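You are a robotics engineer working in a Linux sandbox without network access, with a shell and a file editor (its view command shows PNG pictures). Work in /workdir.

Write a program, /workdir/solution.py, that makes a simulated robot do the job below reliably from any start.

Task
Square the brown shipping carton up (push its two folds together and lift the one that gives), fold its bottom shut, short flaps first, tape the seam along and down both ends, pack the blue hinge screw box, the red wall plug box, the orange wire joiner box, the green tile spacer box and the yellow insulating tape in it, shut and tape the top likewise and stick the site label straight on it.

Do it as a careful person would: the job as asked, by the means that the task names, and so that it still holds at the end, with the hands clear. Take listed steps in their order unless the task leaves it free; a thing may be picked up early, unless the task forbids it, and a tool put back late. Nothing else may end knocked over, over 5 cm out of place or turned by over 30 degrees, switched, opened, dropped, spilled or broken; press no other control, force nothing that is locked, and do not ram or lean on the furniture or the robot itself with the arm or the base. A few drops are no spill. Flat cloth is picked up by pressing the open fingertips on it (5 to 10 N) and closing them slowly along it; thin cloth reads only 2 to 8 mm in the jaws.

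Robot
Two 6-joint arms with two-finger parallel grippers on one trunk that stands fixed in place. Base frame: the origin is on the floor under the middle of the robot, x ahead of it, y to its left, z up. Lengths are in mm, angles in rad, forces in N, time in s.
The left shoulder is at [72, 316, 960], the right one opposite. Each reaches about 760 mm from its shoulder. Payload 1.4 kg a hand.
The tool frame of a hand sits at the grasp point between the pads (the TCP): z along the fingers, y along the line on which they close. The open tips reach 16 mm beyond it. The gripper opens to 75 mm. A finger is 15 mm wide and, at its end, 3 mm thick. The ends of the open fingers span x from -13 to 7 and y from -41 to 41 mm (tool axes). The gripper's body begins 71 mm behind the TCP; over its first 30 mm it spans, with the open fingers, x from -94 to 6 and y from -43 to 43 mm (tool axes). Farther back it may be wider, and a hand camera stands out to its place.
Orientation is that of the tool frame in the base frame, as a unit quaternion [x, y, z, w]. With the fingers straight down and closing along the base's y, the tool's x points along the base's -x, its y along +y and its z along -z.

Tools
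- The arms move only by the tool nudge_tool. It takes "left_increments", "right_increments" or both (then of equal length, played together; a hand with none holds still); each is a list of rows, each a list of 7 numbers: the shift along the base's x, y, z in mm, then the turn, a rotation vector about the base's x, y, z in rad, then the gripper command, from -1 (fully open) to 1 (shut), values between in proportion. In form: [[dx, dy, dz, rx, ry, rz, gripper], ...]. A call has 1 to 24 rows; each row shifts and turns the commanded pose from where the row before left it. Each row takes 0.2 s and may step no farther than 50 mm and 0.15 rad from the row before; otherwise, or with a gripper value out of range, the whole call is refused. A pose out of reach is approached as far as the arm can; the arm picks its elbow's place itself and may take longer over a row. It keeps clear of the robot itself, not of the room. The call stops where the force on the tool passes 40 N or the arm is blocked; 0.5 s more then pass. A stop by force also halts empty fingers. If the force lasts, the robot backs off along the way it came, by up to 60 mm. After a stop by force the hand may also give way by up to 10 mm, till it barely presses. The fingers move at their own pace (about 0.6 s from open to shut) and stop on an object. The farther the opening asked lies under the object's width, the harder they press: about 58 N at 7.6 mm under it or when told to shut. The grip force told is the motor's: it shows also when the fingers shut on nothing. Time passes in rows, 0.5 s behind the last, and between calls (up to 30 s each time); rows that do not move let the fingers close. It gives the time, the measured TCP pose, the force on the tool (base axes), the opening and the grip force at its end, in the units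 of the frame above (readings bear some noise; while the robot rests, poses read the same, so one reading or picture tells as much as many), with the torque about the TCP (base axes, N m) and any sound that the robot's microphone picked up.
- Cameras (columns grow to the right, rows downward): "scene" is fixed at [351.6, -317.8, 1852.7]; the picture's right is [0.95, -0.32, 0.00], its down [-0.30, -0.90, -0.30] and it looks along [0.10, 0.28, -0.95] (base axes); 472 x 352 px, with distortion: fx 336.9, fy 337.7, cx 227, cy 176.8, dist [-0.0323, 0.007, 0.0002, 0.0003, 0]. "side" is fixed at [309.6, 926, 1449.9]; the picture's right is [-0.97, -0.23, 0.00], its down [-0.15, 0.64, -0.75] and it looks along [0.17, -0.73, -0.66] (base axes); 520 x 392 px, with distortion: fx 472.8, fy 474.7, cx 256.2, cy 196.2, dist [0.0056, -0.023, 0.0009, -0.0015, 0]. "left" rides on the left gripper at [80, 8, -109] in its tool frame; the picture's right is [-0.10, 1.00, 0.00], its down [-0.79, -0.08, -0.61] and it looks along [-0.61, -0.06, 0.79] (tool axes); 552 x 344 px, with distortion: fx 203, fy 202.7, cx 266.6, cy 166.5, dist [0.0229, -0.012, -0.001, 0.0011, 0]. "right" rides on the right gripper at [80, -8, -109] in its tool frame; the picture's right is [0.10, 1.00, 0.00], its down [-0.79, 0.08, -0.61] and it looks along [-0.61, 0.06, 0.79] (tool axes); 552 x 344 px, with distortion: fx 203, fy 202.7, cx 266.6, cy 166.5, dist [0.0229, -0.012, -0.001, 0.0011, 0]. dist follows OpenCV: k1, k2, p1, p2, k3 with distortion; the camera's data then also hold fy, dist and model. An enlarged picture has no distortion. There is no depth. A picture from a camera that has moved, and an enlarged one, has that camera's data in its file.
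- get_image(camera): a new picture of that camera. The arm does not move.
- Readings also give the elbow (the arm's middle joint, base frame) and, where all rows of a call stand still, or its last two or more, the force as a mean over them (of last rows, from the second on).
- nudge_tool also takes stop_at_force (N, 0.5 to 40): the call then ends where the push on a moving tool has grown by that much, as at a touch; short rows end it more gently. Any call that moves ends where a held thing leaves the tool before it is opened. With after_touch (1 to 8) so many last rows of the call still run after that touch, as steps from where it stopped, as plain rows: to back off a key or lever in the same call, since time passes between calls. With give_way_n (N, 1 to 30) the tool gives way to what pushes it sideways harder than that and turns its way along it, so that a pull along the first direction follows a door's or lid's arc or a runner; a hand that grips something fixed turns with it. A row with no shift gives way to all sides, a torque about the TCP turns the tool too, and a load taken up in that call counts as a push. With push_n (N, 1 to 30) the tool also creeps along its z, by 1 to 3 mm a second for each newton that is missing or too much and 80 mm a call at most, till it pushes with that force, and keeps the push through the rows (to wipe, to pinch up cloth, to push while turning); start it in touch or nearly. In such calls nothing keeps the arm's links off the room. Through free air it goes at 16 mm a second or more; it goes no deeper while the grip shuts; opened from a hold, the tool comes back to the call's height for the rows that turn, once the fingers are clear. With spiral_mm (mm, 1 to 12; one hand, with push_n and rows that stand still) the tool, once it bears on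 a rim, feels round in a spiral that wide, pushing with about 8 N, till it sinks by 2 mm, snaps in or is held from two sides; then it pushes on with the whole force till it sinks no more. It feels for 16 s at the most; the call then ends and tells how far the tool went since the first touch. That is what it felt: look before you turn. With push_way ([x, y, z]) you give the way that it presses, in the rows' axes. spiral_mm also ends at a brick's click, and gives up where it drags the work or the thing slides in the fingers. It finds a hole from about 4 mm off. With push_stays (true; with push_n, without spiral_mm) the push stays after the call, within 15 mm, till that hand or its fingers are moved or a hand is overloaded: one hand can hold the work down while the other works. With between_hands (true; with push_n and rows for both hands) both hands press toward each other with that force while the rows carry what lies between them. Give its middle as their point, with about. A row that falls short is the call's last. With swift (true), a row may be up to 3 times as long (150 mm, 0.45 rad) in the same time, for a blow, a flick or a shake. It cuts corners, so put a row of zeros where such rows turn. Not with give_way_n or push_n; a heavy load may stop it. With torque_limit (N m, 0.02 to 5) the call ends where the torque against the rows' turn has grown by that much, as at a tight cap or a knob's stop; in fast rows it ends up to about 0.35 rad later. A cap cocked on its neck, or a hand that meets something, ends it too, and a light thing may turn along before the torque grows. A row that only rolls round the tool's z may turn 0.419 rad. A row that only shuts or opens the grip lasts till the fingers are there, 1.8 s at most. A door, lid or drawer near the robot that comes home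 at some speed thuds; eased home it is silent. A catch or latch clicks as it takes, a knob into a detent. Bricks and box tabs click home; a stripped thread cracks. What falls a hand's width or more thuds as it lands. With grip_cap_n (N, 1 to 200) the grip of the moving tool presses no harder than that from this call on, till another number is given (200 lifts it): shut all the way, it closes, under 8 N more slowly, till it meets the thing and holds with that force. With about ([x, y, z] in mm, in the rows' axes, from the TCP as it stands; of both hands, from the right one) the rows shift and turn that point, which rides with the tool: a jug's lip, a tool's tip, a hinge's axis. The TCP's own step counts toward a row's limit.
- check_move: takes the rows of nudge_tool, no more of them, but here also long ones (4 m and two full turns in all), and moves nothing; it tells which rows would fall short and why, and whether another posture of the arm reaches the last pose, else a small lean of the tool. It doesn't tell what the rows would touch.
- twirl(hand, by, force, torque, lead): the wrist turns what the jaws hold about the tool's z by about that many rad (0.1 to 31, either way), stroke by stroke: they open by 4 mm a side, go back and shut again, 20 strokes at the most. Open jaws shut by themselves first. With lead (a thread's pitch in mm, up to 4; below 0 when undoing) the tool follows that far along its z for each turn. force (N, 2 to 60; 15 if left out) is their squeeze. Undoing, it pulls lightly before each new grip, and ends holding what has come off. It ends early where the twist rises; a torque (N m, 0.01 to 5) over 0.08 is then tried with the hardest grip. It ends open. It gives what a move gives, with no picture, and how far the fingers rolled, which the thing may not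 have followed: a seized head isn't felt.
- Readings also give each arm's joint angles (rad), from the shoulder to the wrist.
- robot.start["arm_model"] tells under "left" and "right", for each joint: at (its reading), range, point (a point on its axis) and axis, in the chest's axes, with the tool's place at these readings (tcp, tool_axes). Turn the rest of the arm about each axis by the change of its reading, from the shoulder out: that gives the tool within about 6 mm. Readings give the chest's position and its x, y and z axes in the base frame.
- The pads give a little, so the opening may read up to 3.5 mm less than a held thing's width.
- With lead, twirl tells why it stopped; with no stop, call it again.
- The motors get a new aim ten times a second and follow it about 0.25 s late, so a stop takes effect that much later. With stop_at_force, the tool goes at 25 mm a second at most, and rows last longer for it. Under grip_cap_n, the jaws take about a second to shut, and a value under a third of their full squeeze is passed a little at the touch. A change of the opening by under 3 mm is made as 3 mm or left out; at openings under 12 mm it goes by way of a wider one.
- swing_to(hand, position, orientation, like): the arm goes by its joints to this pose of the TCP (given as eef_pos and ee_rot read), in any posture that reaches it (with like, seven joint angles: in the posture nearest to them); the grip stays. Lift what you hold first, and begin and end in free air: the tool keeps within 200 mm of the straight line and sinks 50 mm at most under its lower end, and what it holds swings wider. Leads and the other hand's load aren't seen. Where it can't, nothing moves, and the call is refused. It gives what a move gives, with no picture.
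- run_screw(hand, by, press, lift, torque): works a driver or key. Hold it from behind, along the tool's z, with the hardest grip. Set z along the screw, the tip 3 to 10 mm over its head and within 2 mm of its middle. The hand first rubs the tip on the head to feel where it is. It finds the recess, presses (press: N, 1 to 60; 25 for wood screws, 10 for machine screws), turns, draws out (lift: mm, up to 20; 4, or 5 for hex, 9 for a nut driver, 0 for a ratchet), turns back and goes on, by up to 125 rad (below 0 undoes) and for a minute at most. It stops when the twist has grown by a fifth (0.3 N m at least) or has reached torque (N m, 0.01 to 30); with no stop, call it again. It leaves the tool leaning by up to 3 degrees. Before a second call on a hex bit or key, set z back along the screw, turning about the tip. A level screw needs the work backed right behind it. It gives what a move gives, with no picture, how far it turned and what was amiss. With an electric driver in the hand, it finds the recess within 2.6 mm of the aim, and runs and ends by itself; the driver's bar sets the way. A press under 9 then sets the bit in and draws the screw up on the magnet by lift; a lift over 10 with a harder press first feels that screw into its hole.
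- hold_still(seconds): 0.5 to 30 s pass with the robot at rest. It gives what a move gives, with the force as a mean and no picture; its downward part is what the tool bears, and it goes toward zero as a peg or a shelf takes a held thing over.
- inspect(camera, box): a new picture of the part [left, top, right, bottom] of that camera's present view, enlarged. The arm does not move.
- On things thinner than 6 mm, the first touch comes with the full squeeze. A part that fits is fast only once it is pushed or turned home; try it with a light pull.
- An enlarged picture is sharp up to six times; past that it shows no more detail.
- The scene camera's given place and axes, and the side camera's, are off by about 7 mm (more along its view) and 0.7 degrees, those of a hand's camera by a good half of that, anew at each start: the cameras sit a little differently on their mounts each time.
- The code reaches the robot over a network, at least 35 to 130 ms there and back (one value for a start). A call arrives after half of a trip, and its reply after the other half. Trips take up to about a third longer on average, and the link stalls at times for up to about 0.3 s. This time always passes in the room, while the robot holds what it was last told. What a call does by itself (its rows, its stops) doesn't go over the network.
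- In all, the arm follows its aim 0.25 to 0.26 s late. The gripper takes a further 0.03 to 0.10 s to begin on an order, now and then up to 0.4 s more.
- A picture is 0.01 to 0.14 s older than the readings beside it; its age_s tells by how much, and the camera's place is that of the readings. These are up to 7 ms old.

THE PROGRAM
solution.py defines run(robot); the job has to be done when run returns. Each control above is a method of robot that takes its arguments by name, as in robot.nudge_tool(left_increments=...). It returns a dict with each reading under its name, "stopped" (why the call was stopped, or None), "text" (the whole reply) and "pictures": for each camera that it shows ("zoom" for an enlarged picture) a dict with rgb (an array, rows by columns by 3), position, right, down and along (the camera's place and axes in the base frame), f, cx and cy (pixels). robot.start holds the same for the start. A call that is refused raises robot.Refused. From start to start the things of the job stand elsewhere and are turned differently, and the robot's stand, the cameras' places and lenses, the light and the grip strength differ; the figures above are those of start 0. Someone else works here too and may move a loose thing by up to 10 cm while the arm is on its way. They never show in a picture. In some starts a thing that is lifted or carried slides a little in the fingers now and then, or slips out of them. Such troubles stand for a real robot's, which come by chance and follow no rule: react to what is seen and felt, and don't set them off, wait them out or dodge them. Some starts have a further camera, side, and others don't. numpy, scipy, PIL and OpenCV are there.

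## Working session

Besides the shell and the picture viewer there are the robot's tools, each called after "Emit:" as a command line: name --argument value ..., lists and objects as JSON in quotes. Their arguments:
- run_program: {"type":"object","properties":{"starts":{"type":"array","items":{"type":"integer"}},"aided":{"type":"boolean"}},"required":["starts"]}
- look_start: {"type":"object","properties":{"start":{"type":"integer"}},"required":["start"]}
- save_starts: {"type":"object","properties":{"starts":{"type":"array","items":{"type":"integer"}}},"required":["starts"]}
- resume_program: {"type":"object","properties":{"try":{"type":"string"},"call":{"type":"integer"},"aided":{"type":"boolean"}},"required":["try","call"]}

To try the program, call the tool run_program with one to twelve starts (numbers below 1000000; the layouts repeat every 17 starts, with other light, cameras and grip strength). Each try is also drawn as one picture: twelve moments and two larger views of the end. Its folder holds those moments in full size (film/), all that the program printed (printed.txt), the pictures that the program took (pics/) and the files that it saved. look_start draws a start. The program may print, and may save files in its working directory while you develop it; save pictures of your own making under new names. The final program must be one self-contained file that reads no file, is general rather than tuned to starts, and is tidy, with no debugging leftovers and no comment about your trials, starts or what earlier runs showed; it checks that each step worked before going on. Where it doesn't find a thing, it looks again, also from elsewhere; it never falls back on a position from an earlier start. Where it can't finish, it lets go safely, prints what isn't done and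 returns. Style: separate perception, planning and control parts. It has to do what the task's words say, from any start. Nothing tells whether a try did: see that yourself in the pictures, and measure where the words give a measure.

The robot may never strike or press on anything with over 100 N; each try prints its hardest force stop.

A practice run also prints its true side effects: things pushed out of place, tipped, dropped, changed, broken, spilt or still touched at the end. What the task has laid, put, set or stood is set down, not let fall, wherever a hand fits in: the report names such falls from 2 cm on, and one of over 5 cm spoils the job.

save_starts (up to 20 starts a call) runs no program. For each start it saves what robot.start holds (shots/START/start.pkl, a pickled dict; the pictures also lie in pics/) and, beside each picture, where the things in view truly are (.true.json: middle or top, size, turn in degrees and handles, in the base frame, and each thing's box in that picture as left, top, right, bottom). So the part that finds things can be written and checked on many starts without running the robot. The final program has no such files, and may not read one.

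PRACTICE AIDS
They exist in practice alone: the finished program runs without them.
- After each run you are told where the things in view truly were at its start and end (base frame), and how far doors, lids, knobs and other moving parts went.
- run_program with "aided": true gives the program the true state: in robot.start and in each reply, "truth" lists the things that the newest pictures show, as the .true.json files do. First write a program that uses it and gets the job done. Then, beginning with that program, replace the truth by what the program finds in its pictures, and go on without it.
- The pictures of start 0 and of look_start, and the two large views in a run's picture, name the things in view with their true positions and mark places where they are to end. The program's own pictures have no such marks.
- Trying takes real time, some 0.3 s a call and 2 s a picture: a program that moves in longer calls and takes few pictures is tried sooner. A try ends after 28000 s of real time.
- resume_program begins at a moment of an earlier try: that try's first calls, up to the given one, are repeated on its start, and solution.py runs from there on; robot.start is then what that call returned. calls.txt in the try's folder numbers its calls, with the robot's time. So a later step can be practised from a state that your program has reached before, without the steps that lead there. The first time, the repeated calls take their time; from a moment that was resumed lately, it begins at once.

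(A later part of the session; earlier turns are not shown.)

```bash
cd /workdir && sed -n 1,330p src/p_steps.py
```

```text
# ======================================================================================
# CONTROL: finding the things
# ======================================================================================
UNKNOWN_ROOM = [Box(Pose((500, 0, 780)), (700, 1400, 90)), Box(Pose((810, 0, 900)), (400, 1400, 400))]


def find_flat_carton(views):
    carton, score = fit_carton(views, guess_flat_carton(Chart(views, (170, -450), (750, 400), TABLE_Z + 13)), spread=10)
    require(score > 0.6, 'the flat carton is not to be found')
    return carton


def look_round(w):
    """Surveys the table from above, then from both hands, and calibrates the arms and cameras on what they share."""
    arms, eyes, room = w.arms, w.eyes, w.room
    arms.grip(dict.fromkeys(HANDS, 75))
    for hand in HANDS:
        w.travel(hand, PARKED, UNKNOWN_ROOM)
    survey = eyes.survey()
    marks, pictures, mounts, shots = Marks(survey, find_flat_carton(survey)), {}, {}, {}
    for hand in HANDS:
        pictures[hand] = []
        for q in CALIBRATION_JOINTS:
            w.travel(hand, vec(*q), UNKNOWN_ROOM)
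            pictures[hand].append((eyes.picture(hand), arms.joints(hand)))
        w.travel(hand, PARKED, UNKNOWN_ROOM)
        mounts[hand] = find_mount(hand, [view for view, _ in pictures[hand]])
        shots[hand] = [shot for shot in itertools.starmap(marks.shot, pictures[hand]) if shot]
        require(shots[hand], 'the %s hand camera shows nothing to calibrate on' % hand)
    eyes.scene, arms.model, _ = calibrate(eyes.scene, mounts, shots)
    survey = [view.seen_from(eyes.scene) for view in survey]
    known = {hand: [survey] + [[view.seen_from(arms.model[hand].tool(q) * arms.model[hand].mount)] for view, q in pictures[hand]]
             for hand in HANDS}
    room.carton, w.carton_seen_at = find_flat_carton(survey), arms.moves
    room.board = find_board(Chart(survey, (400, -600), (1100, 500), TABLE_Z, step=2.5)).pose
    room.gun = w.search('right', find_gun, TABLE_Z, *known['right'])
    room.feeder = w.search('right', find_label, LABEL_Z, *known['right'])
    for goods in GOODS:
        pose = w.search('left', functools.partial(find_goods, goods=goods), TABLE_Z, *known['left'])
        room.goods.update({goods: pose} if pose else {})


def things_found(w):
    return w.room.carton and w.room.gun and w.room.feeder


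# ======================================================================================
# CONTROL: squaring the carton up and turning it
# ======================================================================================
def slide_flat_carton(w):
    arms, carton = w.arms, w.carton()
    target = flat_site(w.room, w.arms.model)
    arms.grip(dict.fromkeys(HANDS, 0))
    for hand in HANDS:
        w.travel(hand, on_flat_carton(carton, hand, 25))
    w.expect(target)
    arms.move({hand: on_flat_carton(carton, hand, 0, -7 * Z).touch_first() for hand in HANDS}, step=10)
    drag = {hand: target.ground.R.T @ unit(on_flat_carton(target, hand, 0).p - on_flat_carton(carton, hand, 0).p) for hand in HANDS}
    arms.move({hand: on_flat_carton(target, hand, 0, 3.5 * drag[hand] - 7 * Z) for hand in HANDS}, step=10)
    arms.move({hand: [on_flat_carton(target, hand, 0, -3 * Z), on_flat_carton(target, hand, 30)] for hand in HANDS}, step=12)
    w.suppose(target)


def flat_carton_placed(w):
    return w.carton().shear != FLAT or flat_site(w.room, w.arms.model) == w.room.carton


SLIDING = Step('sliding the flat carton within reach', slide_flat_carton, flat_carton_placed)


def pin_lower_layer(w, carton, press):
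    """Slips the left fingertips in between the two layers of flaps and presses the lower one on the table."""
    arms = w.arms
    for rise in (5.0, 6.5, 4.2, 8.0):
        ground = carton.ground.inv()
        arms.go('left', [wedge(carton, -148, 12), wedge(carton, -148, 0, -2.5 * Z)], step=5)
        table = (ground * arms.tip('left'))[2]
        entry = wedge(carton, -148, table + rise)
        arms.go('left', entry)
        arms.settle('left', entry, 0.7)
        arms.shift('left', 26 * carton.ground.R[:, 0], step=4)
        x = (ground * arms.tip('left'))[0]
        arms.go('left', wedge(carton, x, table + CARD, vec(1, 0, -press)), step=5)
        x, _, z = ground * arms.tip('left')
        if x > -131 and 2 < z - table < 6:
            return carton
        arms.go('left', [wedge(carton, x, z + 1), wedge(carton, -150, z + 1)], step=10)
        carton = w.carton(stand_back=False)
    raise Trouble('the fingertips do not get in between the layers of the flat carton')


def opening_up(w, carton):
    """Whether the carton, whose right wall the hand has raised by 40 degrees, has opened and stayed in its place."""
    w.expect(carton.but(shear=FLAT + 34))
    seen = w.carton(stand_back=False)
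    w.expect(*(seen.but(shear=shear) for shear in (0, -25, -50, FLAT)))
    return seen.shear > FLAT + 20 and norm(np.subtract(seen[:2], carton[:2])) < 35


def raise_wall(w, carton, start):
    """Raises the right wall well past square, so that it stays."""
    def arc(*angles):
        return [raising_wall(carton, angle, vec(0, 2, 1) if angle < 100 else Y) for angle in angles if angle > start]

    w.expect(*(carton.but(shear=shear) for shear in (0, -25, -50)))
    if start < 25:
        w.arms.go('right', arc(8, 15, 25, 40), step=12)
        if not opening_up(w, carton):
            w.arms.go('right', [raising_wall(carton, angle).moved(-10 * Y) for angle in (25, 15)], step=12)
            raise Trouble('the carton does not open')
    w.arms.go('right', arc(55, 70, 90, 105, 120, 130, 140), step=12)
    w.arms.wait(4)
    w.arms.go('right', [raising_wall(carton, angle) for angle in (125, 110, 90, 75)], step=15)


def square_up(w):
    """Holds the lower layer, pushes the right fold toward the left one and lifts it."""
    arms = w.arms
    if w.attempt > 1:
        w.try_out(SLIDING)
    carton = w.carton()
    start = carton.shear - FLAT
    arms.grip(dict.fromkeys(HANDS, 0))
    if start < 10:
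        w.travel('right', at_right_fold(carton, -220, 35))
        w.travel('left', wedge(carton, -150, 25))
        arms.go('right', at_right_fold(carton, -220, 13, -6 * Z), step=6)
        carton = pin_lower_layer(w, carton, min(10 + w.attempt, 14))
        arms.go('right', [at_right_fold(carton, y, z) for y, z in ((-220, 40), (-301, 40), (-301, 10))])
        arms.go('right', [at_right_fold(carton, -300, 0, -Z), at_right_fold(carton, -290, 1, 3 * Y)], step=5)
    else:
        w.travel('left', wedge(carton, -118, 22))
        arms.go('left', wedge(carton, -118, CARD, vec(1, 0, -8)), step=6)
        w.travel('right', raising_wall(carton, start).moved(-25 * Y))
    raise_wall(w, carton, start)
    arms.move({'right': raising_wall(carton, 75).moved(vec(0, -40, 30)), 'left': [wedge(carton, -122, 14), wedge(carton, -150, 45)]})
    w.suppose(carton.but(shear=0))


def squared(w):
    return not w.carton().lying or abs(w.carton().shear) < 15


def stand_up(w):
    """Lifts the lying carton by its topmost flap, so that it comes to stand with its open end up."""
    arms, carton = w.arms, w.carton()
    K, standing = carton.pose, carton.but(x=SITE[0], y=SITE[1], yaw=0, lying=False)
    arms.grip({'left': 44})
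    w.travel('left', before_top_flap(K))
    w.expect(standing)
    arms.go('left', astride_top_flap(K), step=15)
    arms.grip({'left': 18}, cap=25)
    arms.opening['left'] = 0
    arms.go('left', [on_top_flap(K, 25)] * 4, step=5)
    require(1 < arms.width('left') < 12, 'the topmost flap is not between the fingers')
    arms.go('left', tipping_up(carton), step=14, turn=4.5)
    w.suppose(standing)
    arms.grip({'left': 30})
    arms.go('left', arms.goal['left'].backed(60).turned(rot(Y, -8), arms.goal['left'].p))


def standing(w):
    return not w.carton().lying


def carry_by_short_flaps(w, carton, target):
    arms, away = w.arms, vec(-15, 0, 48)
    arms.grip(dict.fromkeys(HANDS, 40))
    for hand in HANDS:
        w.travel(hand, on_standing_flap(carton, hand).moved(away))
    arms.move({hand: on_standing_flap(carton, hand) for hand in HANDS}, step=15)
    arms.grip(dict.fromkeys(HANDS, 0), cap=25, rows=4)
    require(min(map(arms.width, HANDS)) > 0.8, 'a short flap is not between the fingers')
    arms.move({hand: [on_standing_flap(at, hand).moved(up * Z) for at, up in ((carton, 8), (target, 8), (target, 0))] for hand in HANDS},
              step=8, turn=3.5)
    arms.grip(dict.fromkeys(HANDS, 30))
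    arms.move({hand: on_standing_flap(target, hand).moved(away) for hand in HANDS})


def take_by_end_walls(w, K, x, z, press, turned=False):
    w.arms.grip(dict.fromkeys(HANDS, 0))
    slant = {hand: end_wall_slant(w.space(hand), K, x, z) if turned else {} for hand in HANDS}
    for hand in HANDS:
        w.travel(hand, on_end_wall(K, hand, x, z, 30, **slant[hand]))
    w.arms.move({hand: [on_end_wall(K, hand, x, z, *touching, **slant[hand]) for touching in ((3, 0), (0, press))] for hand in HANDS}, step=11)


def pliable(carton):
    """Whether the carton is an open tube, which can still be set square."""
    return carton.lower == UP and max(carton.upper) < 15


def put_on_site(w, site=SITE):
    """Moves the standing carton to where both hands reach all of it, and sets it square."""
    carton = w.carton()
    target = carton.but(x=site[0], y=site[1], yaw=0, shear=0 if pliable(carton) else carton.shear)
    w.expect(target)
    if pliable(carton):
        carry_by_short_flaps(w, carton, target)
    else:
        K, z = target.pose, 38 if carton.lower == FOLDED else 15
        take_by_end_walls(w, carton.pose, 0, z, 6, turned=True)
        w.arms.move({hand: [on_end_wall(K, hand, 0, z, press=6), on_end_wall(K, hand, 0, z, gap=30)] for hand in HANDS},
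                    step=8, turn=4)
    w.suppose(target)


def on_site(w):
    carton = w.carton()
    far, askew = (15, 4) if max(carton.upper) < 15 else (25, 6)
    return norm(SITE - carton[:2]) < far and abs(carton.yaw) < askew and (abs(carton.shear) < 3 or not pliable(carton))


PLACING = Step('setting the carton in place', put_on_site, on_site)


def swing_over(w):
    """Lifts the carton by two points near one side, so that it swings over, and lays it down with its open end near."""
    carton = w.carton()
    K, x, z = carton.pose, -58, -11
    lying = Carton(min(485, w.room.board.p[0] - 120) if w.room.board else 485, SITE[1], 0, True, -carton.shear, UP, FOLDED)
    take_by_end_walls(w, K, x, z, 5)
    w.expect(lying)
    start, end = K * vec(x, 0, z), vec(lying.x + z, lying.y, TABLE_Z + FLANK - x)
    top = TABLE_Z + math.hypot(FLANK - x, carton.depth + z) + 12
    way = (((start[0] + 10, start[1], (start[2] + top) / 2, carton.yaw), 0.6), ((start[0] + 40, start[1], top, carton.yaw), 0.6),
           ((end[0] - 25, end[1], top, 0), 0.6), ((*end, 0), -0.5))
    for place, lift in way:
        w.arms.move({hand: on_end_wall(level_pose(*place), hand, 0, 0, press=5, lift=lift) for hand in HANDS}, step=10)
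    w.arms.move({hand: on_end_wall(level_pose(*end, 0), hand, 0, 0, gap=35) for hand in HANDS}, step=12)
    w.suppose(lying)


def swung_over(w):
    return w.carton().lower == FOLDED


# ======================================================================================
# CONTROL: folding the flaps
# ======================================================================================
SHORT_FLAP_REST, LONG_FLAP_REST = 58, 52  # where the flaps spring back to


def fold_short_flap(w, hand):
    """Folds a short flap past level, so that it springs back only part of the way."""
    arms, carton, other = w.arms, w.carton(), OTHER[hand]
    K, flap = carton.pose, END_FLAP[hand]
    start = max(0, carton.upper[flap])
    arms.grip(dict.fromkeys(HANDS, 0))
    w.travel(hand, on_short_flap(K, hand, start, 25))
    w.travel(other, stopping(K, other, 25))
    w.expect(carton.with_flaps({flap: SHORT_FLAP_REST}), carton.with_flaps({flap: 30}))
    way = [folding_short_flap(K, hand, angle) for angle in (start, 6, 13, 25, 35, 45, 58, 70, 85, 100, 112) if angle >= start]
    arms.move({h: [poses[h] for poses in way] for h in HANDS}, step=10)
    arms.move({hand: [on_short_flap(K, hand, angle, gap) for angle, gap in ((100, 8), (85, 8), (70, 10), (55, 25))],
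               other: stopping(K, other, 25)}, step=20)
    w.suppose(w.guesses[0])


def short_flap_folded(w, hand):
    return w.carton().upper[END_FLAP[hand]] > 48


def hold_short_flaps_down(arms, K):
    """Where the right hand has come to rest on the near flap's edge, it comes down again farther in."""
    for inward in (5, 10, None):
        if arms.read('right').p[2] < arms.goal['right'].p[2] + 12:
            return
        require(inward, 'the short flaps do not go down')
        arms.go('right', [pose.moved(inward * K.R[:, 0]) for pose in (bridging(K, 50), bridging(K, 2, 6))], step=14)


def fold_long_flaps(w):
    """The right hand keeps the short flaps down while the left one folds the far flap on to them; then the near flap."""
    if w.attempt:
        w.try_out(PLACING)
    arms, carton = w.arms, w.carton()
    K, shut = carton.pose, carton.but(upper=(LONG_FLAP_REST, LONG_FLAP_REST, 84, 84))
    start = max(0, carton.upper[FAR])
    if start < 40:
        arms.grip({'left': 34, 'right': 0})
        w.travel('right', bridging(K, 55))
        w.travel('left', on_far_flap_end(K, start).moved(50 * K.R[:, 1]))
        w.expect(shut, shut.with_flaps({NEAR: 0}), shut.with_flaps({NEAR: 0, FAR: 25}))
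        arms.move({'right': bridging(K, 2, 6), 'left': on_far_flap_end(K, start)}, step=14)
        hold_short_flaps_down(arms, K)
        arms.grip({'left': 0}, cap=25, rows=5)
        require(arms.width('left') > 0.8, 'the far flap is not between the fingers')
        arms.go('left', [on_far_flap_end(K, angle, True) for angle in (3, 10, 18, 26, 34, 38) if angle > start], step=12, turn=4.5)
        arms.go('right', [bridging(K, 50).moved(-10 * Y), bridging(K, 60).moved(vec(-6, -110, 0))])
        arms.go('left', [on_far_flap_end(K, angle, True) for angle in (48, 58, 66)], step=12, turn=4.5)
        w.suppose(shut.with_flaps({NEAR: carton.upper[NEAR], FAR: 66}))
        w.travel('right', on_far_flap(K, 66, 25))
        arms.go('right', on_far_flap(K, 66, press=6), step=8)
        arms.opening['left'] = 16
        arms.go('left', [on_far_flap_end(K, 66)] * 3, loose=True)
        arms.go('left', on_far_flap_end(K, 66).backed(65), step=15, loose=True)
    else:
        arms.grip({'right': 0})
        w.travel('right', on_far_flap(K, start, 25))
        w.expect(shut)
        arms.go('right', on_far_flap(K, start, press=3), step=8)
    arms.go('right', [on_far_flap(K, 78, press=6), on_far_flap(K, 90, press=14)], step=10)
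    w.suppose(shut.with_flaps({NEAR: carton.upper[NEAR], FAR: 90}))
    start = max(0, carton.upper[NEAR])
    arms.grip({'left': 0})
    w.travel('left', on_near_flap(K, start, 22))
    arms.go('left', on_near_flap(K, start), step=8)
    way = [folding_near_flap(K, angle) for angle in np.linspace(start, 90, 13)[1:]]
    arms.move({hand: [poses[hand] for poses in way] for hand in HANDS}, step=15)
    arms.move({'left': [on_near_flap(K, 90), on_near_flap(K, 70, 8), on_near_flap(K, 50, 25)],
               'right': [on_far_flap(K, 90), on_far_flap(K, 70, 8), on_far_flap(K, 50, 25)]}, step=15)
    w.suppose(shut)


def long_flaps_folded(w):
    return min(w.carton().upper[:2]) > 40


# ======================================================================================
# CONTROL: taping
# ======================================================================================
HOISTING_SQUEEZE, LOWERING_SQUEEZE = 9, 12  # light enough for the handle to pivot between the fingers


def note_gun_held(w, held):
    w.arms.load['right'], w.room.gun = Load(held, placed(GUN_BALLS, held), held * GUN_MASS_CENTRE, GUN_WEIGHT), None
    return held
```

```bash
cd /workdir && cat src/n_work.py src/q_run.py; for s in 141; do awk '/^== /{on=($2>=14 && $2<=19)} on' runs/108_start$s/log.txt | cut -c1-200 | head -90; done
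```

```text
# ======================================================================================
# CONTROL: what all steps share
# ======================================================================================
Step = collections.namedtuple('Step', 'name act done tries', defaults=[4])
# Each hand's side of the table, and the places on it that the hand looks at when it seeks a thing.
AREA = {'left': ((150, -120), (850, 680)), 'right': ((150, -750), (850, -150))}
GUN_AREA = ((150, -750), (850, 400))  # a gun that slips from the fingers may fall on either side of the carton
LOOKOUTS = {'left': ((330, 300), (420, 420), (440, 200), (600, 420), (600, 220)), 'right': ((350, -470), (500, -470), (450, -280), (630, -400))}


class Work:
    """The robot at its table: its arms, its eyes, and what it knows of the things."""

    def __init__(self, robot):
        self.arms, self.room = Arms(robot), Room()
        self.eyes = Eyes(robot, self.arms)
        self.guesses, self.carton_seen_at = [], None
        self.gun_home, self.untaped, self.passes = None, (), collections.Counter()
        self.failed_picks, self.failed_holds, self.attempt = [], [], 0
        self.label_hold = None  # the azimuth and the pitch of the hand, while it has the label
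        self.label_half_on = False

    def space(self, hand, boxes=None):
        boxes = self.room.boxes() if boxes is None else boxes
        return Space(self.arms.model[hand], self.arms.outline(hand), boxes, self.arms.balls(OTHER[hand]))

    def travel(self, hand, goal, boxes=None):
        """Takes a hand to a pose, or its arm to joint angles, round all that is in the way."""
        start, end = self.arms.joints(hand), self.arms.model[hand].joints(goal) if isinstance(goal, Pose) else goal
        require(joint_margin(end) > -0.05, 'the %s hand does not reach there' % hand)
        if np.abs(end - start).max() > 0.03 or isinstance(goal, Pose):
            self.arms.go(hand, self.space(hand, boxes).poses(start, end), step=48, turn=8.4)

    def face(self, hand, points, normal=Z):
        """Takes a hand to where its camera sees points on a surface well."""
        self.travel(hand, self.space(hand).viewpoint(self.eyes.lenses[hand], points + 3 * normal, normal, self.arms.moves))

    def look(self, hand, points, normal=Z, enlarged=True):
        self.face(hand, points, normal)
        return self.eyes.picture(hand, np.vstack([points + 15, points - 15]) if enlarged else None)

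    def see(self, hand, points, normal=Z):
        """An enlarged picture of points on a face: by the scene camera if it has them in plain sight, else by the hand."""
        eye = self.eyes.scene.p
        if unit(eye - points[0]) @ normal > 0.6 and in_sight(eye, points + 3 * normal, self.room.boxes(), self.eyes.hidden()).all():
            return self.eyes.picture('scene', np.vstack([points + 15, points - 15]))
        return self.look(hand, points, normal)

    def sweep(self, hand, *known):
        """Pictures of a hand's side of the table: those known or the scene camera's, then the hand's from one place after another."""
        if not known:
            self.stand_back(PARKED)
        yield from known or [self.eyes.survey()]
        for x, y in LOOKOUTS[hand]:
            yield [self.look(hand, lattice(160, 160) + (x, y, LABEL_Z), enlarged=False)]

    def search(self, hand, finder, z, *known, area=None):
        """Where a thing is on that hand's side of the table, or None."""
        found = NOT_SEEN
        for views in self.sweep(hand, *known):
            found = best_of([found, finder(Chart(views, *(area or AREA[hand]), z))])
            if found.misfit < WELL_SEEN:
                break
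        return found.pose if found.misfit < 2 * WELL_SEEN else None

    def stand_back(self, posture=READY):
        """Takes the hands out of the work, the higher one first; the hand with the tape gun has its own place."""
        for hand in sorted(HANDS, key=lambda hand: -self.arms.read(hand).p[2]):
            self.travel(hand, self.arms.model[hand].joints(GUN_SHOWN) if hand == 'right' and self.arms.load[hand] else posture)

    def expect(self, *cartons):
        """Notes the states that the carton may be in next; the first is the one aimed at."""
        self.guesses = list(dict.fromkeys((*cartons, self.room.carton)))

    def suppose(self, carton):
        """Plans from now on round the carton in that state."""
        self.room.carton = carton

    def carton(self, stand_back=True):
        """The carton as it is now; looked at anew if the arms have moved since."""
        if self.carton_seen_at != self.arms.moves:
            if stand_back:
                self.stand_back()
            self.room.carton = self.eyes.carton(self.guesses or [self.room.carton])
            self.guesses, self.carton_seen_at = [], self.arms.moves
        return self.room.carton

    def recover(self):
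        """Forgets what has slipped from the fingers, lets go of what is not carried, and stands back."""
        arms = self.arms
        arms.wait(1.5)
        arms.load = {hand: load if arms.width(hand) > 10 else None for hand, load in arms.load.items()}
        for hand in HANDS:
            with contextlib.suppress(Trouble):
                if joint_margin(arms.joints(hand)) < 0:
                    arms.unlock(hand)
                else:
                    arms.go(hand, arms.read(hand), loose=True)
        arms.grip({hand: min(75, arms.width(hand) + 15) for hand in HANDS if not arms.load[hand] and arms.width(hand) > 1})
        for hand in sorted(HANDS, key=lambda hand: -arms.read(hand).p[2]):
            with contextlib.suppress(Trouble):
                if self.space(hand).clearance(arms.joints(hand)) < 12:
                    arms.go(hand, self.space(hand).way_out(arms.read(hand)), step=15, loose=True)
        self.stand_back()

    def carry_out(self, step):
        """Does a step unless it is done, checks it, and tries again where it did not work."""
        complaint = None
        for attempt in range(step.tries + 1):
            try:
                if complaint:
                    self.recover()
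                if step.done(self):
                    return
                if attempt < step.tries:
                    complaint, self.attempt = None, attempt
                    step.act(self)
            except GivenUp:
                raise
            except Trouble as trouble:
                complaint = str(trouble)
        raise GivenUp(complaint or '%s did not work' % step.name)

    def try_out(self, step):
        """For a step that the job can go on without for now."""
        try:
            self.carry_out(step)
        except Trouble:
            self.recover()


# ======================================================================================
# CONTROL: the job
# ======================================================================================
def for_one(name, act, done, which, tries=4):
    return Step(name, lambda w: act(w, which), lambda w: done(w, which), tries)


def closing(end):
    """The steps that fold and tape one end of the carton."""
    return [PLACING, for_one("folding the %s's left flap" % end, fold_short_flap, short_flap_folded, 'left'),
            PLACING, for_one("folding the %s's right flap" % end, fold_short_flap, short_flap_folded, 'right'),
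            PLACING, Step("folding the %s's long flaps" % end, fold_long_flaps, long_flaps_folded),
            Step('taping the %s' % end, tape_shut, taped, tries=7)]


STEPS = [Step('finding the things', look_round, things_found),
         SLIDING,
         Step('squaring the carton up', square_up, squared, tries=8),
         Step('standing it bottom up', stand_up, standing),
         *closing('bottom'),
         Step('laying it down', swing_over, swung_over),
         Step('standing it upright', stand_up, standing),
         PLACING,
         *(for_one('packing the ' + goods.name, pack, packed, goods, tries=9) for goods in GOODS),
         *closing('top'),
         Step('sticking the label on', stick_label, labelled),
         TIDYING_GUN]


def let_go(w):
    """Sets down what the hands still hold and takes them out of the work."""
    def set_goods_down():
        if w.arms.load['left']:
            set_down(w, w.arms.load['left'].goods, clearing(w.room, w.arms.load['left'].goods))

    def set_gun_down():
        if w.arms.load['right']:
            put_gun_back(w)

    for act in (w.recover, set_goods_down, set_gun_down, w.stand_back):
        try:
            act()
        except Exception as trouble:
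            print('While letting go: %s.' % trouble)


def run(robot):
    w = Work(robot)
    for index, step in enumerate(STEPS):
        try:
            w.carry_out(step)
        except Exception as trouble:
            print('Gave up at %s: %s.' % (step.name, trouble))
            print('Not done: %s.' % '; '.join(dict.fromkeys(step.name for step in STEPS[index:])))
            break
    let_go(w)
== 14 packing the blue hinge screw box (resume at 429, t=586)
#432 approach_goods:2 L(293 517 1063) e(2 3 -3) F(0 1 1) w74.9
#434 approach_goods:12 L(276 322 823) e(0 5 -1) F(-2 -0 -0) w74.9
#437 pick_up:2 L(280 336 790) e(1 4 -1) F(0 -0 0) w74.9
#439 pick_up:3 L(283 345 759) e(3 3 -1) F(-1 -0 1) w74.9
#441 pick_up:5 L(280 346 759) e(-0 4 -2) F(0 -1 2) w58.1
#443 pick_up:10 L(278 335 800) e(-0 8 -13) F(2 0 -1) w42.9 stopped in row 5 (left hand): the held thing left the tool; the commanded pose is now the measured one
   !! step failed: the move was stopped: stopped in row 5 (left hand): the held thing left the tool; the commanded pose is now the measured one
#445 wait:1
#447 recover:10 L(278 336 801) e(-0 0 0) F(1 -1 -1) w0.0
#449 recover:10 R(289 -520 1068) e(0 0 1) F(-1 -0 0) w0.0
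#451 recover:16 L(293 515 1062) e(2 1 -4) F(-1 -2 -1) w0.0
   SEEN S(435 -5) y0.4 s2 (-0 2 0 0)  TRUE S(430 -4) y0.0 s2 (1 1 0 0) fits (1.16) 1 1.16
#454 packed:7 L(318 39 966) e(-1 -0 4) F(-1 1 -0) w0.0
== 14 packing the blue hinge screw box (resume at 454, t=611)
#457 carton:4 L(292 513 1066) e(1 -1 0) F(0 1 2) w0.0
   SEEN S(435 -5) y0.5 s2 (-0 2 0 0)  TRUE S(430 -4) y0.0 s2 (1 1 0 0) fits (1.16) 1 1.16
#460 approach_goods:2 L(291 512 1065) e(0 -1 -1) F(0 0 0) w74.9
#462 sweep:3 R(81 -516 1011) e(4 -1 -0) F(-0 -1 -0) w0.0
#464 sweep:3 L(86 509 1013) e(0 3 1) F(0 2 -0) w74.9
#473 approach_goods:12 L(284 324 820) e(0 -3 2) F(0 1 1) w74.9
#476 pick_up:2 L(297 346 791) e(1 -1 2) F(0 0 1) w74.9
#478 pick_up:3 L(306 365 759) e(1 -0 2) F(1 -1 -1) w74.9
#480 pick_up:5 L(305 365 758) e(0 0 1) F(-0 0 2) w59.3
   !! TROUBLE at pick_up:6 the blue hinge screw box is not between the fingers
   !! step failed: the blue hinge screw box is not between the fingers
#482 wait:1
#484 recover:10 L(305 366 758) e(-1 0 -0) F(-0 -1 0) w58.9
#486 recover:10 R(82 -516 1011) e(1 -0 -0) F(1 0 0) w0.0
#488 recover:11 L(304 366 758) e(-1 1 0) F(-0 0 0) w74.1
#490 recover:15 L(336 366 791) e(-4 0 -3) F(-2 0 0) w74.1
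#492 recover:16 R(285 -519 1066) e(-2 2 -1) F(-2 2 -2) w0.0
#494 recover:16 L(291 513 1060) e(0 -0 -5) F(-1 -1 -3) w74.1
== 14 packing the blue hinge screw box (resume at 494, t=644)
   SEEN S(435 -5) y0.5 s2 (-0 2 1 -0)  TRUE S(430 -4) y0.0 s2 (1 1 0 0) fits (1.15) 1 1.15
#497 approach_goods:2 L(291 513 1060) e(0 -0 -5) F(0 -0 -0) w74.1
#499 approach_goods:4 L(256 277 930) e(2 -1 1) F(2 2 1) w74.1
#502 approach_goods:12 L(279 317 825) e(1 -2 1) F(2 -1 -0) w74.1
#505 pick_up:2 L(279 330 793) e(1 -3 2) F(1 -2 0) w74.1
#507 pick_up:3 L(281 346 758) e(1 -2 1) F(-1 -0 1) w74.1
#509 pick_up:5 L(279 347 757) e(0 -1 1) F(-1 0 0) w58.5
#511 pick_up:10 L(276 327 813) e(-1 -1 -0) F(1 -0 -1) w39.0 stopped in row 5 (left hand): the held thing left the tool; the commanded pose is now the measured one
   !! step failed: the move was stopped: stopped in row 5 (left hand): the held thing left the tool; the commanded pose is now the measured one
#513 wait:1
#515 recover:10 L(276 327 812) e(0 -0 0) F(-1 0 -0) w0.0
#517 recover:10 R(286 -519 1067) e(0 0 0) F(-1 -0 0) w0.0
#519 recover:16 L(292 514 1062) e(1 0 -3) F(0 0 0) w0.0
   SEEN S(435 -5) y0.4 s2 (-0 2 0 0)  TRUE S(430 -4) y0.0 s2 (1 1 0 0) fits (1.15) 1 1.15
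#522 packed:7 L(426 -1 911) e(2 2 4) F(3 -1 0) w0.0
== 14 packing the blue hinge screw box (resume at 522, t=672)
#525 carton:4 L(294 513 1063) e(3 -0 -2) F(-0 -1 -1) w0.0
   SEEN S(435 -5) y0.4 s2 (-0 2 0 0)  TRUE S(430 -4) y0.0 s2 (1 1 0 0) fits (1.17) 1 1.17
#528 approach_goods:2 L(293 514 1064) e(2 0 -2) F(-0 -0 -1) w74.9
#530 sweep:3 R(78 -517 1013) e(0 -2 2) F(0 1 -1) w0.0
#532 sweep:3 L(87 509 1011) e(1 2 -1) F(0 2 1) w74.9
#541 approach_goods:12 L(286 341 832) e(4 1 3) F(0 1 2) w74.9
#544 pick_up:2 L(286 340 796) e(3 0 2) F(-2 -1 0) w74.9
#546 pick_up:3 L(282 339 758) e(2 -0 1) F(0 0 1) w74.9
#548 pick_up:5 L(280 340 757) e(1 0 0) F(-0 -0 1) w51.5
#550 pick_up:10 L(280 339 812) e(-2 -1 -5) F(-0 0 -4) w51.5
#552 set_down:8 L(491 281 852) e(1 1 -5) F(-4 1 -3) w51.5
#554 set_down:9 L(473 280 813) e(1 0 -8) F(3 0 -3) w51.5
#556 set_down:10 L(452 280 784) e(11 0 16) F(1 -0 -3) w51.5
#558 set_down:10 L(445 280 774) e(4 -0 6) F(2 0 0) w56.6
   INJECTED DROP at (451 280 800)
#560 set_down:10 L(444 280 775) e(3 -0 7) F(0 0 -1) w51.5
   GOODS dropped blu (449 282 759) yaw 0.0 tilt 0 fresh
   !! step failed: injected drop
#563 wait:1
#565 recover:10 L(444 280 775) e(-0 0 1) F(1 0 0) w51.5
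#567 recover:10 R(76 -516 1013) e(-1 0 0) F(0 1 -1) w0.0
#569 recover:16 R(285 -520 1064) e(-2 1 -3) F(-2 0 -3) w0.0
#571 recover:16 L(289 509 1059) e(-2 -4 -7) F(1 0 -3) w51.5
== 14 packing the blue hinge screw box (resume at 571, t=716)
   SEEN S(435 -5) y0.4 s2 (-1 2 1 0)  TRUE S(430 -4) y0.0 s2 (1 1 0 0) fits (1.18) 1 1.18
#574 set_down:8 L(486 282 851) e(-4 2 -6) F(-1 -1 -2) w51.5
#576 set_down:9 L(470 280 813) e(-2 -0 -8) F(2 -0 -2) w51.5
#578 set_down:10 L(450 281 774) e(7 1 6) F(3 -1 4) w51.5
#580 set_down:13 L(451 281 774) e(8 1 20) F(2 1 9) w51.5
#582 set_down:28 L(450 281 774) e(7 1 20) F(-1 -1 1) w61.2
#584 set_down:29 L(491 279 857) e(1 -1 0) F(-4 0 -1) w61.2
#586 approach_goods:2 L(492 279 858) e(2 -1 1) F(1 0 0) w74.9
#588 approach_goods:12 L(399 279 822) e(1 -1 -2) F(2 -0 -2) w74.9
#591 approach_goods:12 L(417 280 825) e(-0 1 0) F(-3 -0 1) w74.9
#594 pick_up:2 L(429 281 791) e(-1 -1 -0) F(-1 0 0) w74.9
#596 pick_up:3 L(440 282 758) e(-3 0 -1) F(-3 0 1) w74.9
#598 pick_up:5 L(443 282 757) e(0 0 -1) F(1 -1 1) w51.5
#600 pick_up:10 L(421 283 806) e(-3 1 -8) F(0 -1 -4) w51.5
#602 set_down:8 L(467 -34 1006) e(-4 3 -10) F(-5 4 -7) w51.5
#604 set_down:9 L(471 -41 828) e(-6 4 -7) F(0 -0 -1) w51.5
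```

```bash
cd /workdir && grep -n "^def \|^# [A-Z]" src/p_steps.py | sed -n 28,90p; awk '/^def note_goods/{on=1} /^# CONTROL: (the )?label|^def take_label/{on=0} on' src/p_steps.py | head -170
```

```text
323:# CONTROL: taping
328:def note_gun_held(w, held):
333:def measure_gun(w):
343:def survey_gun(w):
368:def sight_gun(w):
386:def grip_handle(w, grip, opening, force):
398:def carry_gun(w, grip, opening, held, release, lying):
420:def push_gun(w, start, end, lying):
427:def move_gun(w):
440:def gun_ready(w):
452:def take_gun(w):
466:def gun_in_hand(w):
470:def roll(w, K, *stations, step=12.0, **slant):
475:def tape_right_half(w, carton, K, held):
494:def tape_left_half(w, carton, K, held):
517:def put_gun_back(w):
530:def tape_shut(w):
547:def taped(w):
561:# CONTROL: packing
563:def note_goods(w, chart, misfit=WELL_SEEN):
575:def search_goods(w, goods):
581:def approach_goods(w, goods, planner):
611:def pick_up(w, goods, plan):
624:def set_down(w, goods, places):
656:def move_goods(w, goods, planner):
664:def pack(w, goods):
677:def packed(w, goods):
690:# CONTROL: the label
692:def sight_label(w):
705:def peel_label(w, place):
724:def straightened(w, place):
735:def dab_label(w, place, *spots):
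740:def lay_label(w, place):
763:def stick_label(w):
778:def labelled(w):
def note_goods(w, chart, misfit=WELL_SEEN):
    """Notes those of the things yet to be packed that the chart shows on the table, and gives them; a glimpse will do near a known place."""
    room, seen = w.room, {}
    for goods in (goods for goods in GOODS if goods not in room.packed):
        found = find_goods(chart, goods)
        glimpsed = found.misfit < 2.5 * WELL_SEEN and goods in room.goods and 15 < norm(found.pose.p - room.goods[goods].p) < 110
        if (found.misfit < misfit or glimpsed) and not room.carton.covers(found.pose.p):
            seen[goods] = found.pose
    room.goods.update(seen)
    return seen


def search_goods(w, goods):
    """Looks for a thing all over the left side of the table; True if it is found."""
    w.room.goods.pop(goods, None)
    return any(goods in note_goods(w, Chart(views, *AREA['left'], TABLE_Z), 2 * WELL_SEEN) for views in w.sweep('left'))


def approach_goods(w, goods, planner):
    """Brings the open hand over a thing and looks at it, till it and its neighbours are where they were expected; gives the plan."""
    w.arms.grip({'left': 75})
    if w.failed_picks and goods in w.room.goods:
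        w.face('left', w.room.goods[goods] * lattice(220, 220))
        note_goods(w, w.eyes.chart('left', w.room.goods[goods].p, 220))
    for look in range(5):
        require(goods in w.room.goods or search_goods(w, goods), 'the %s is not to be found' % goods.name)
        expected, plan = dict(w.room.goods), planner(w.arms.model['left'], w.room, goods, w.failed_picks)
        aimed, hover = expected[goods], plan.pick.backed(HOVER)
        from_hover = look < 3 and (hover * w.arms.model['left'].mount).p[2] > aimed.p[2] + 80  # else the camera would look along the table
        if from_hover:
            w.travel('left', hover)
        else:
            w.face('left', aimed * lattice(130, 130))
        chart = w.eyes.chart('left', aimed.p, 220)
        note_goods(w, chart)
        pose, misfit = find_goods(chart, goods)
        crowded = look < 2 and any(norm(w.room.goods[other].p - expected.get(other, aimed).p) > 15 for other in neighbours(w.room, goods))
        if pose and not crowded and norm(pose.p - aimed.p) < 10 and (goods.round or abs(pose.R[:, 1] @ aimed.R[:, 1]) > cos(6)):
            if not from_hover:
                w.travel('left', hover)
            return plan._replace(pick=plan.pick.moved((pose.p - aimed.p) * (misfit < WELL_SEEN)))
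        if misfit < 2 * WELL_SEEN:
            w.room.goods[goods] = pose
        else:
            del w.room.goods[goods]
    raise Trouble('the %s is not to be made out from the hand' % goods.name)


def pick_up(w, goods, plan):
    arms, (_, width, height) = w.arms, goods.size
    arms.go('left', plan.pick.backed(35), step=15)
    arms.go_on('left', [plan.pick], step=12)
    require(norm(arms.read('left').p - plan.pick.p) < 10, 'the fingers do not get round the %s' % goods.name)
    arms.grip({'left': 0}, cap=14, rows=5)
    require(height - 6 < arms.width('left') < width + 7, 'the %s is not between the fingers' % goods.name)
    held, taken = plan.grip.inv(), w.room.goods.pop(goods)
    hanging = plan.pick.inv() * taken if on_end(taken) else held
    arms.load['left'] = Load(held, placed(goods_balls(goods), hanging), hanging.p, 1.0, goods)
    arms.go('left', [plan.pick.moved(8 * Z), plan.pick.backed(50).moved(8 * Z)], step=15)


def set_down(w, goods, places):
    """Lowers the held thing till it rests. To the table it comes aslant, which lays it flat if it has swung down between the fingers."""
    arms, room, grip = w.arms, w.room, w.arms.load['left'].pose.inv()
    opened = Space(arms.model['left'], hand_balls(goods.size[1] + SPARE), room.boxes())
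    pose, _, place = setting_down(opened, goods, grip, places)
    inside = room.carton.covers(place.p)
    rise, drift = (238, 0) if inside else (90, math.copysign(6, -grip.p[0]) * place.R[:, 0])
    way = w.space('left').way_up(pose.moved(2 * Z), rise, drift)
    w.travel('left', way[-1], room.boxes() + [over_flaps(room.carton)])
    arms.go('left', way[:4:-1], step=16)
    arms.go_on('left', way[4::-1], step=12)
    require(arms.width('left') > 10, 'the %s has slipped from the fingers' % goods.name)
    if arms.read('left').p[2] > pose.p[2] + 7:
        arms.shift('left', -min(14, arms.read('left').p[2] - pose.p[2]) * Z, step=7)
    short = arms.read('left').p[2] - pose.p[2]
    if short > 15:
        way = way[min(round(short / 12), 6):]
        if not (inside and room.stopped_short[goods] and short < headroom(room.carton, goods, place)):
            room.stopped_short[goods] += inside
            arms.go('left', way, step=20)
            raise Trouble('the %s does not go down into its place' % goods.name)
        place = place.moved(short * Z)
        arms.go('left', way[0], step=12)
    arms.load['left'] = None
    if inside:
        room.packed[goods] = room.carton.pose.inv() * place
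    else:
        room.goods[goods] = place
    arms.grip({'left': arms.width('left') + SPARE + 2}, rows=2)
    arms.go('left', way[1:], step=20, loose=True)


def move_goods(w, goods, planner):
    plan = approach_goods(w, goods, planner)
    w.failed_picks.append(plan.pick)
    pick_up(w, goods, plan)
    w.failed_picks.clear()
    set_down(w, goods, plan.places)


def pack(w, goods):
    """Sets a thing into the carton. What is still in the hand is first laid on the table, to be taken anew; a carton that is astray
    is brought back, and a neighbour that seems to be in the way is moved off."""
    carton, load = w.carton(), w.arms.load['left']
    if load:
        set_down(w, load.goods, clearing(w.room, load.goods))
    if norm(SITE - carton[:2]) > 50 or abs(carton.yaw) > 12:
        w.try_out(PLACING)
    if len(w.failed_picks) in (3, 5) and neighbours(w.room, goods):
        move_goods(w, neighbours(w.room, goods)[0], plan_moving_aside)
    move_goods(w, goods, plan_packing)


def packed(w, goods):
    """Whether the thing shows inside the carton or, having been left there, nowhere else."""
    room = w.room
    if w.arms.load['left'] or goods in room.goods:
        return False
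    carton, left_at = w.carton(), room.packed.pop(goods, None)
    spots = left_at * (corners((30, 20, 0)) + goods.size[2] / 2 * Z) if left_at else corners((110, 170, 0))
    if shows_goods(w.see('left', carton.pose * spots), carton, goods) or left_at and not search_goods(w, goods):
        room.packed[goods] = left_at or slots(room, goods)[0]
    return goods in room.packed


# ======================================================================================
```

```bash
cd /workdir && awk '/^== /{on=($2>=16 && $2<=17)} on' runs/108_start141/log.txt | grep -v "^#.*\(recover\|wait\|sweep\)" | cut -c1-170 | head -80
```

```text
== 16 packing the orange wire joiner box (resume at 716, t=881)
#721 approach_goods:2 L(294 512 1063) e(2 -1 -2) F(0 1 0) w74.9
#723 approach_goods:12 L(490 374 829) e(-1 -0 2) F(-4 -1 -1) w74.9
#726 pick_up:2 L(490 375 796) e(1 -1 4) F(-1 -1 0) w74.9
#728 pick_up:3 L(489 376 757) e(2 -2 4) F(-3 -1 1) w74.9
#730 pick_up:5 L(488 377 754) e(1 -1 1) F(0 1 0) w47.2
#732 pick_up:10 L(489 374 810) e(-1 -2 -5) F(-1 -0 -2) w47.2
#734 set_down:8 L(512 61 1038) e(36 54 23) F(0 -1 0) w47.2
#736 set_down:8 L(479 6 1021) e(4 -1 7) F(-2 1 -1) w52.3 | S(430 -4) y0.0 s2 (1 0 -2 0)
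   INJECTED DROP at (503 63 1051)
#738 set_down:8 L(479 5 1021) e(4 -1 6) F(-2 2 -0) w0.0
   GOODS dropped ora (508 91 946) yaw -61.0 tilt 8 fresh
   !! step failed: injected drop
   SEEN S(434 -4) y0.6 s2 (-0 2 -1 0)  TRUE S(430 -4) y0.0 s2 (1 0 -2 0) fits (1.11) 1 1.11
#750 packed:7 L(395 6 902) e(-1 -0 3) F(2 -1 0) w0.0
#753 run:15 L(293 513 1066) e(2 -0 1) F(1 1 2) w0.0
   GOODS finally ora (508 91 946) yaw -61.0 tilt 8 fresh
== 17 packing the green tile spacer box (resume at 753, t=926)
   SEEN S(435 -5) y0.3 s2 (-1 2 -1 -0)  TRUE S(430 -4) y0.0 s2 (1 0 -2 0) fits (1.10) 1 1.10
#757 approach_goods:2 L(293 514 1066) e(2 -0 1) F(0 -0 1) w74.5
#759 approach_goods:12 L(393 198 827) e(4 1 2) F(-2 -1 -0) w74.5
#762 pick_up:2 L(392 197 792) e(2 -2 2) F(0 -1 1) w74.5
#764 pick_up:3 L(389 198 755) e(1 -2 2) F(1 1 0) w74.5
#766 pick_up:5 L(387 198 753) e(-0 -2 0) F(1 0 1) w53.0
#768 pick_up:10 L(388 197 810) e(-2 -1 -3) F(-0 1 -1) w53.0
#770 set_down:8 L(541 71 1060) e(128 59 52) F(-4 2 -3) w53.0
#772 set_down:8 L(497 23 1079) e(83 11 71) F(2 -2 2) w58.1 | S(430 -4) y0.0 s2 (1 1 -2 0) heard: thud, thud
   INJECTED DROP at (530 76 1070)
#774 set_down:8 L(495 22 1075) e(82 10 67) F(0 -1 1) w0.0
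   GOODS dropped gre (654 67 786) yaw 41.0 tilt 135 fresh
   !! step failed: injected drop
   SEEN S(435 -5) y0.2 s2 (-1 2 -1 -0)  TRUE S(430 -4) y0.0 s2 (1 1 -2 0) fits (1.15) 1 1.15
#786 packed:7 L(371 -75 952) e(-1 0 -0) F(-5 4 -2) w0.0
== 17 packing the green tile spacer box (resume at 786, t=965)
#789 carton:4 L(293 511 1063) e(2 -2 -3) F(1 0 0) w0.0
   SEEN S(434 -5) y0.2 s2 (-0 2 -1 -0)  TRUE S(430 -4) y0.0 s2 (1 1 -2 0) fits (1.17) 1 1.17
#792 approach_goods:2 L(293 512 1062) e(2 -2 -3) F(0 -0 -0) w74.9
#805 approach_goods:12 L(628 161 875) e(-9 85 60) F(-1 0 -0) w74.9
#807 approach_goods:12 L(648 74 845) e(11 -3 30) F(-4 2 4) w74.9 | S(433 -4) y0.0 s2 (1 -5 -2 0) tilt87
#821 approach_goods:12 L(626 158 862) e(-3 89 45) F(-5 1 0) w74.9 | S(435 -1) y-2.0 s2 (1 -1 -2 0)
#823 approach_goods:12 L(631 68 833) e(2 -1 16) F(1 -0 2) w74.9 | S(436 0) y-3.0 s2 (1 -3 -2 0)
#837 approach_goods:12 L(629 158 878) e(-8 82 63) F(-3 0 -1) w74.9 | S(436 0) y-3.0 s2 (1 -1 -2 0)
#839 approach_goods:12 L(645 76 835) e(8 -0 21) F(-2 1 2) w74.9 | S(446 4) y-7.0 s2 (1 -3 -2 0)
#853 approach_goods:14 L(548 178 964) e(0 2 0) F(-4 0 -2) w74.9 | S(446 4) y-7.0 s2 (1 -1 -2 0)
#865 approach_goods:14 L(488 253 972) e(-1 1 0) F(-5 -1 -3) w74.9
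   !! step failed: the green tile spacer box is not to be made out from the hand
   SEEN S(450 4) y-6.7 s2 (-1 0 -1 0)  TRUE S(446 4) y-7.0 s2 (1 -1 -2 0) fits (1.13) 1 1.13
#879 packed:7 L(445 31 941) e(2 2 1) F(2 -1 0) w74.9
== 17 packing the green tile spacer box (resume at 879, t=1067)
#882 carton:4 L(294 510 1067) e(3 -4 1) F(1 0 2) w74.9
   SEEN S(450 5) y-6.8 s2 (-1 -0 -1 0)  TRUE S(446 4) y-7.0 s2 (1 -1 -2 0) fits (1.12) 1 1.12
   !! TROUBLE at plan_packing:8 the green tile spacer box is out of reach
   !! step failed: the green tile spacer box is out of reach
== 17 packing the green tile spacer box (resume at 904, t=1085)
   SEEN S(450 4) y-6.8 s2 (-1 -0 -1 1)  TRUE S(446 4) y-7.0 s2 (1 -1 -2 0) fits (1.13) 1 1.13
   !! TROUBLE at plan_packing:8 the green tile spacer box is out of reach
   !! step failed: the green tile spacer box is out of reach
== 17 packing the green tile spacer box (resume at 911, t=1091)
   SEEN S(450 4) y-6.7 s2 (-1 -0 -1 1)  TRUE S(446 4) y-7.0 s2 (1 -1 -2 0) fits (1.11) 1 1.11
   !! TROUBLE at plan_packing:8 the green tile spacer box is out of reach
   !! step failed: the green tile spacer box is out of reach
== 17 packing the green tile spacer box (resume at 918, t=1096)
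   SEEN S(450 4) y-6.8 s2 (-1 -0 -1 1)  TRUE S(446 4) y-7.0 s2 (1 -1 -2 0) fits (1.10) 1 1.10
   !! TROUBLE at plan_packing:8 the green tile spacer box is out of reach
   !! step failed: the green tile spacer box is out of reach
== 17 packing the green tile spacer box (resume at 925, t=1101)
   SEEN S(450 4) y-6.8 s2 (-1 -0 -1 1)  TRUE S(446 4) y-7.0 s2 (1 -1 -2 0) fits (1.13) 1 1.13
   !! TROUBLE at plan_packing:8 the green tile spacer box is out of reach
   !! step failed: the green tile spacer box is out of reach
== 17 packing the green tile spacer box (resume at 932, t=1107)
   SEEN S(450 4) y-6.8 s2 (-1 -0 -1 1)  TRUE S(446 4) y-7.0 s2 (1 -1 -2 0) fits (1.14) 1 1.14
   !! TROUBLE at plan_packing:8 the green tile spacer box is out of reach
   !! step failed: the green tile spacer box is out of reach
== 17 packing the green tile spacer box (resume at 939, t=1112)
   SEEN S(450 4) y-6.8 s2 (-0 -0 -1 1)  TRUE S(446 4) y-7.0 s2 (1 -1 -2 0) fits (1.13) 1 1.13
   !! TROUBLE at plan_packing:8 the green tile spacer box is out of reach
   !! step failed: the green tile spacer box is out of reach
GAVE UP (going on) packing the green tile spacer box the green tile spacer box is out of reach
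   GOODS finally gre (654 67 786) yaw 41.0 tilt 135 fresh
```

```bash
cd /workdir && cat exp/offline.py; ls runs/108_start141 | grep -i "^p" | awk -F_ '{print}' | sed -n 1,400p | grep -E "p0?7[45][0-9]" | head; ls runs/108_start141 | head -20; sed -n 1,117p src/d_camera.py | grep -n "def \|class "
```

```text
import glob,pickle,json,sys,os
for f in sorted(glob.glob('/workdir/src/[a-y]_*.py')): exec(compile(open(f).read(),f,'exec'))
np.set_printoptions(precision=1,suppress=True,linewidth=200)
def start(s): return pickle.load(open(f'/workdir/shots/{s}/start.pkl','rb'))
def truth(s):
    T={}
    for f in glob.glob(f'/workdir/shots/{s}/pics/*.true.json'):
        for t in json.load(open(f))['things']: T[t['name'].replace('brown shipping ','')]=t
    return T
def rundir(n): return glob.glob('/workdir/runs/%03d_*'%n)[0]
def bright(im): return (255*np.clip(im*min(2.5,230/np.percentile(im,99.5))/255,0,1)**0.8).astype(np.uint8)
def grid(ims,cols):
    ims=list(ims)
    while len(ims)%cols: ims.append(ims[0]*0)
    return np.vstack([np.hstack(ims[i:i+cols]) for i in range(0,len(ims),cols)])
def show(im,name='a'): cv2.imwrite(f'/workdir/v/{name}.png',im[...,::-1] if im.ndim==3 else im)
def snaps(n,pat=''):
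    return [pickle.load(open(f,'rb')) for f in sorted(glob.glob(rundir(n)+'/s[0-9]*%s*.pkl'%pat))]
def rpose(rd,h): return Pose(rd[h+'_eef_pos'],Rotation.from_quat(rd[h+'_ee_rot']).as_matrix())
def draw_balls(im,v,B,k=1,col=(0,255,0)):
    uv=v.project(B[:,:3]); d=(v.pose.inv()*B[:,:3])[:,2]
    for (a,b),dd,r in zip(uv,d,B[:,3]):
        if dd>10: cv2.circle(im,(int((a+.5)*k),int((b+.5)*k)),max(1,int(k*r*v.K[0,0]/dd)),col,1)

def snaps2(n,s,pat=''):
    return [pickle.load(open(f,'rb')) for f in sorted(glob.glob('/workdir/runs/%03d_start%d/s[0-9]*%s*.pkl'%(n,s,pat)))]
def draw_boxes(v,boxes,hidden=None,k=2,col=(0,255,0),im=None):
    if im is None: im=cv2.resize(bright(v.rgb),None,fx=k,fy=k,interpolation=cv2.INTER_CUBIC)
    P=box_edges(boxes,14); ok=in_sight(v.pose.p,P[:,2],boxes,hidden)
    for u in (v.project(P[ok,2])+.5)*k-.5: cv2.circle(im,(int(u[0]*8),int(u[1]*8)),8,col,-1,cv2.LINE_AA,3)
    return im
_src=open('/workdir/src/z_dev.py').read()
exec(_src[_src.index('def _load'):_src.index('def _key')]); exec(_src[_src.index('def fmt'):_src.index('def where')]); exec(_src[_src.index('def true_carton'):_src.index('class Spy')])
def pics(run,pat=''): return [dict(_load(f),file=f) for f in sorted(glob.glob('/workdir/runs/%s*/p[0-9]*.pkl'%run)) if re.search(pat,os.path.basename(f))]
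Room.gun_zone=None
p0748_views_scene.pkl
p0751_packed_left.pkl
p0755_views_scene.pkl
calls.txt
ck_0.0_11201.pkl
ck_1066.6_11693.pkl
ck_1085.4_10369.pkl
ck_1090.7_10362.pkl
ck_1096.1_10359.pkl
ck_110.1_10322.pkl
ck_1101.4_10356.pkl
ck_1106.8_10359.pkl
ck_1112.1_10355.pkl
ck_1122.3_10353.pkl
ck_1161.0_10301.pkl
ck_1212.4_10353.pkl
ck_1238.7_10322.pkl
ck_1265.3_10362.pkl
ck_1292.1_10317.pkl
ck_1350.4_10328.pkl
ck_1513.9_10320.pkl
ck_166.6_10325.pkl
ck_198.2_10308.pkl
6:class View:
9:    def __init__(self, picture, pose=None):
17:    def seen_from(self, pose):
22:    def project(self, points):
33:    def normalised(self, pixels):
36:    def inside(self, pixels, margin=0):
39:    def sample(self, points):
45:    def window(self, points):
54:def disc(radius):
61:class Chart:
64:    def __init__(self, views, low, high, z, step=1.25):
70:    def paint(self, views):
77:    def coloured(self, low, high, saturation):
81:    def patches(self, mask, least, close=3.0, thin=2.0):
90:    def shadow(self, points):
94:    def fit(self, pairs, plane, yaws):
98:        def place(x):
101:        def misfit(x):
109:    def overlay(self, outlines, agreements):
```

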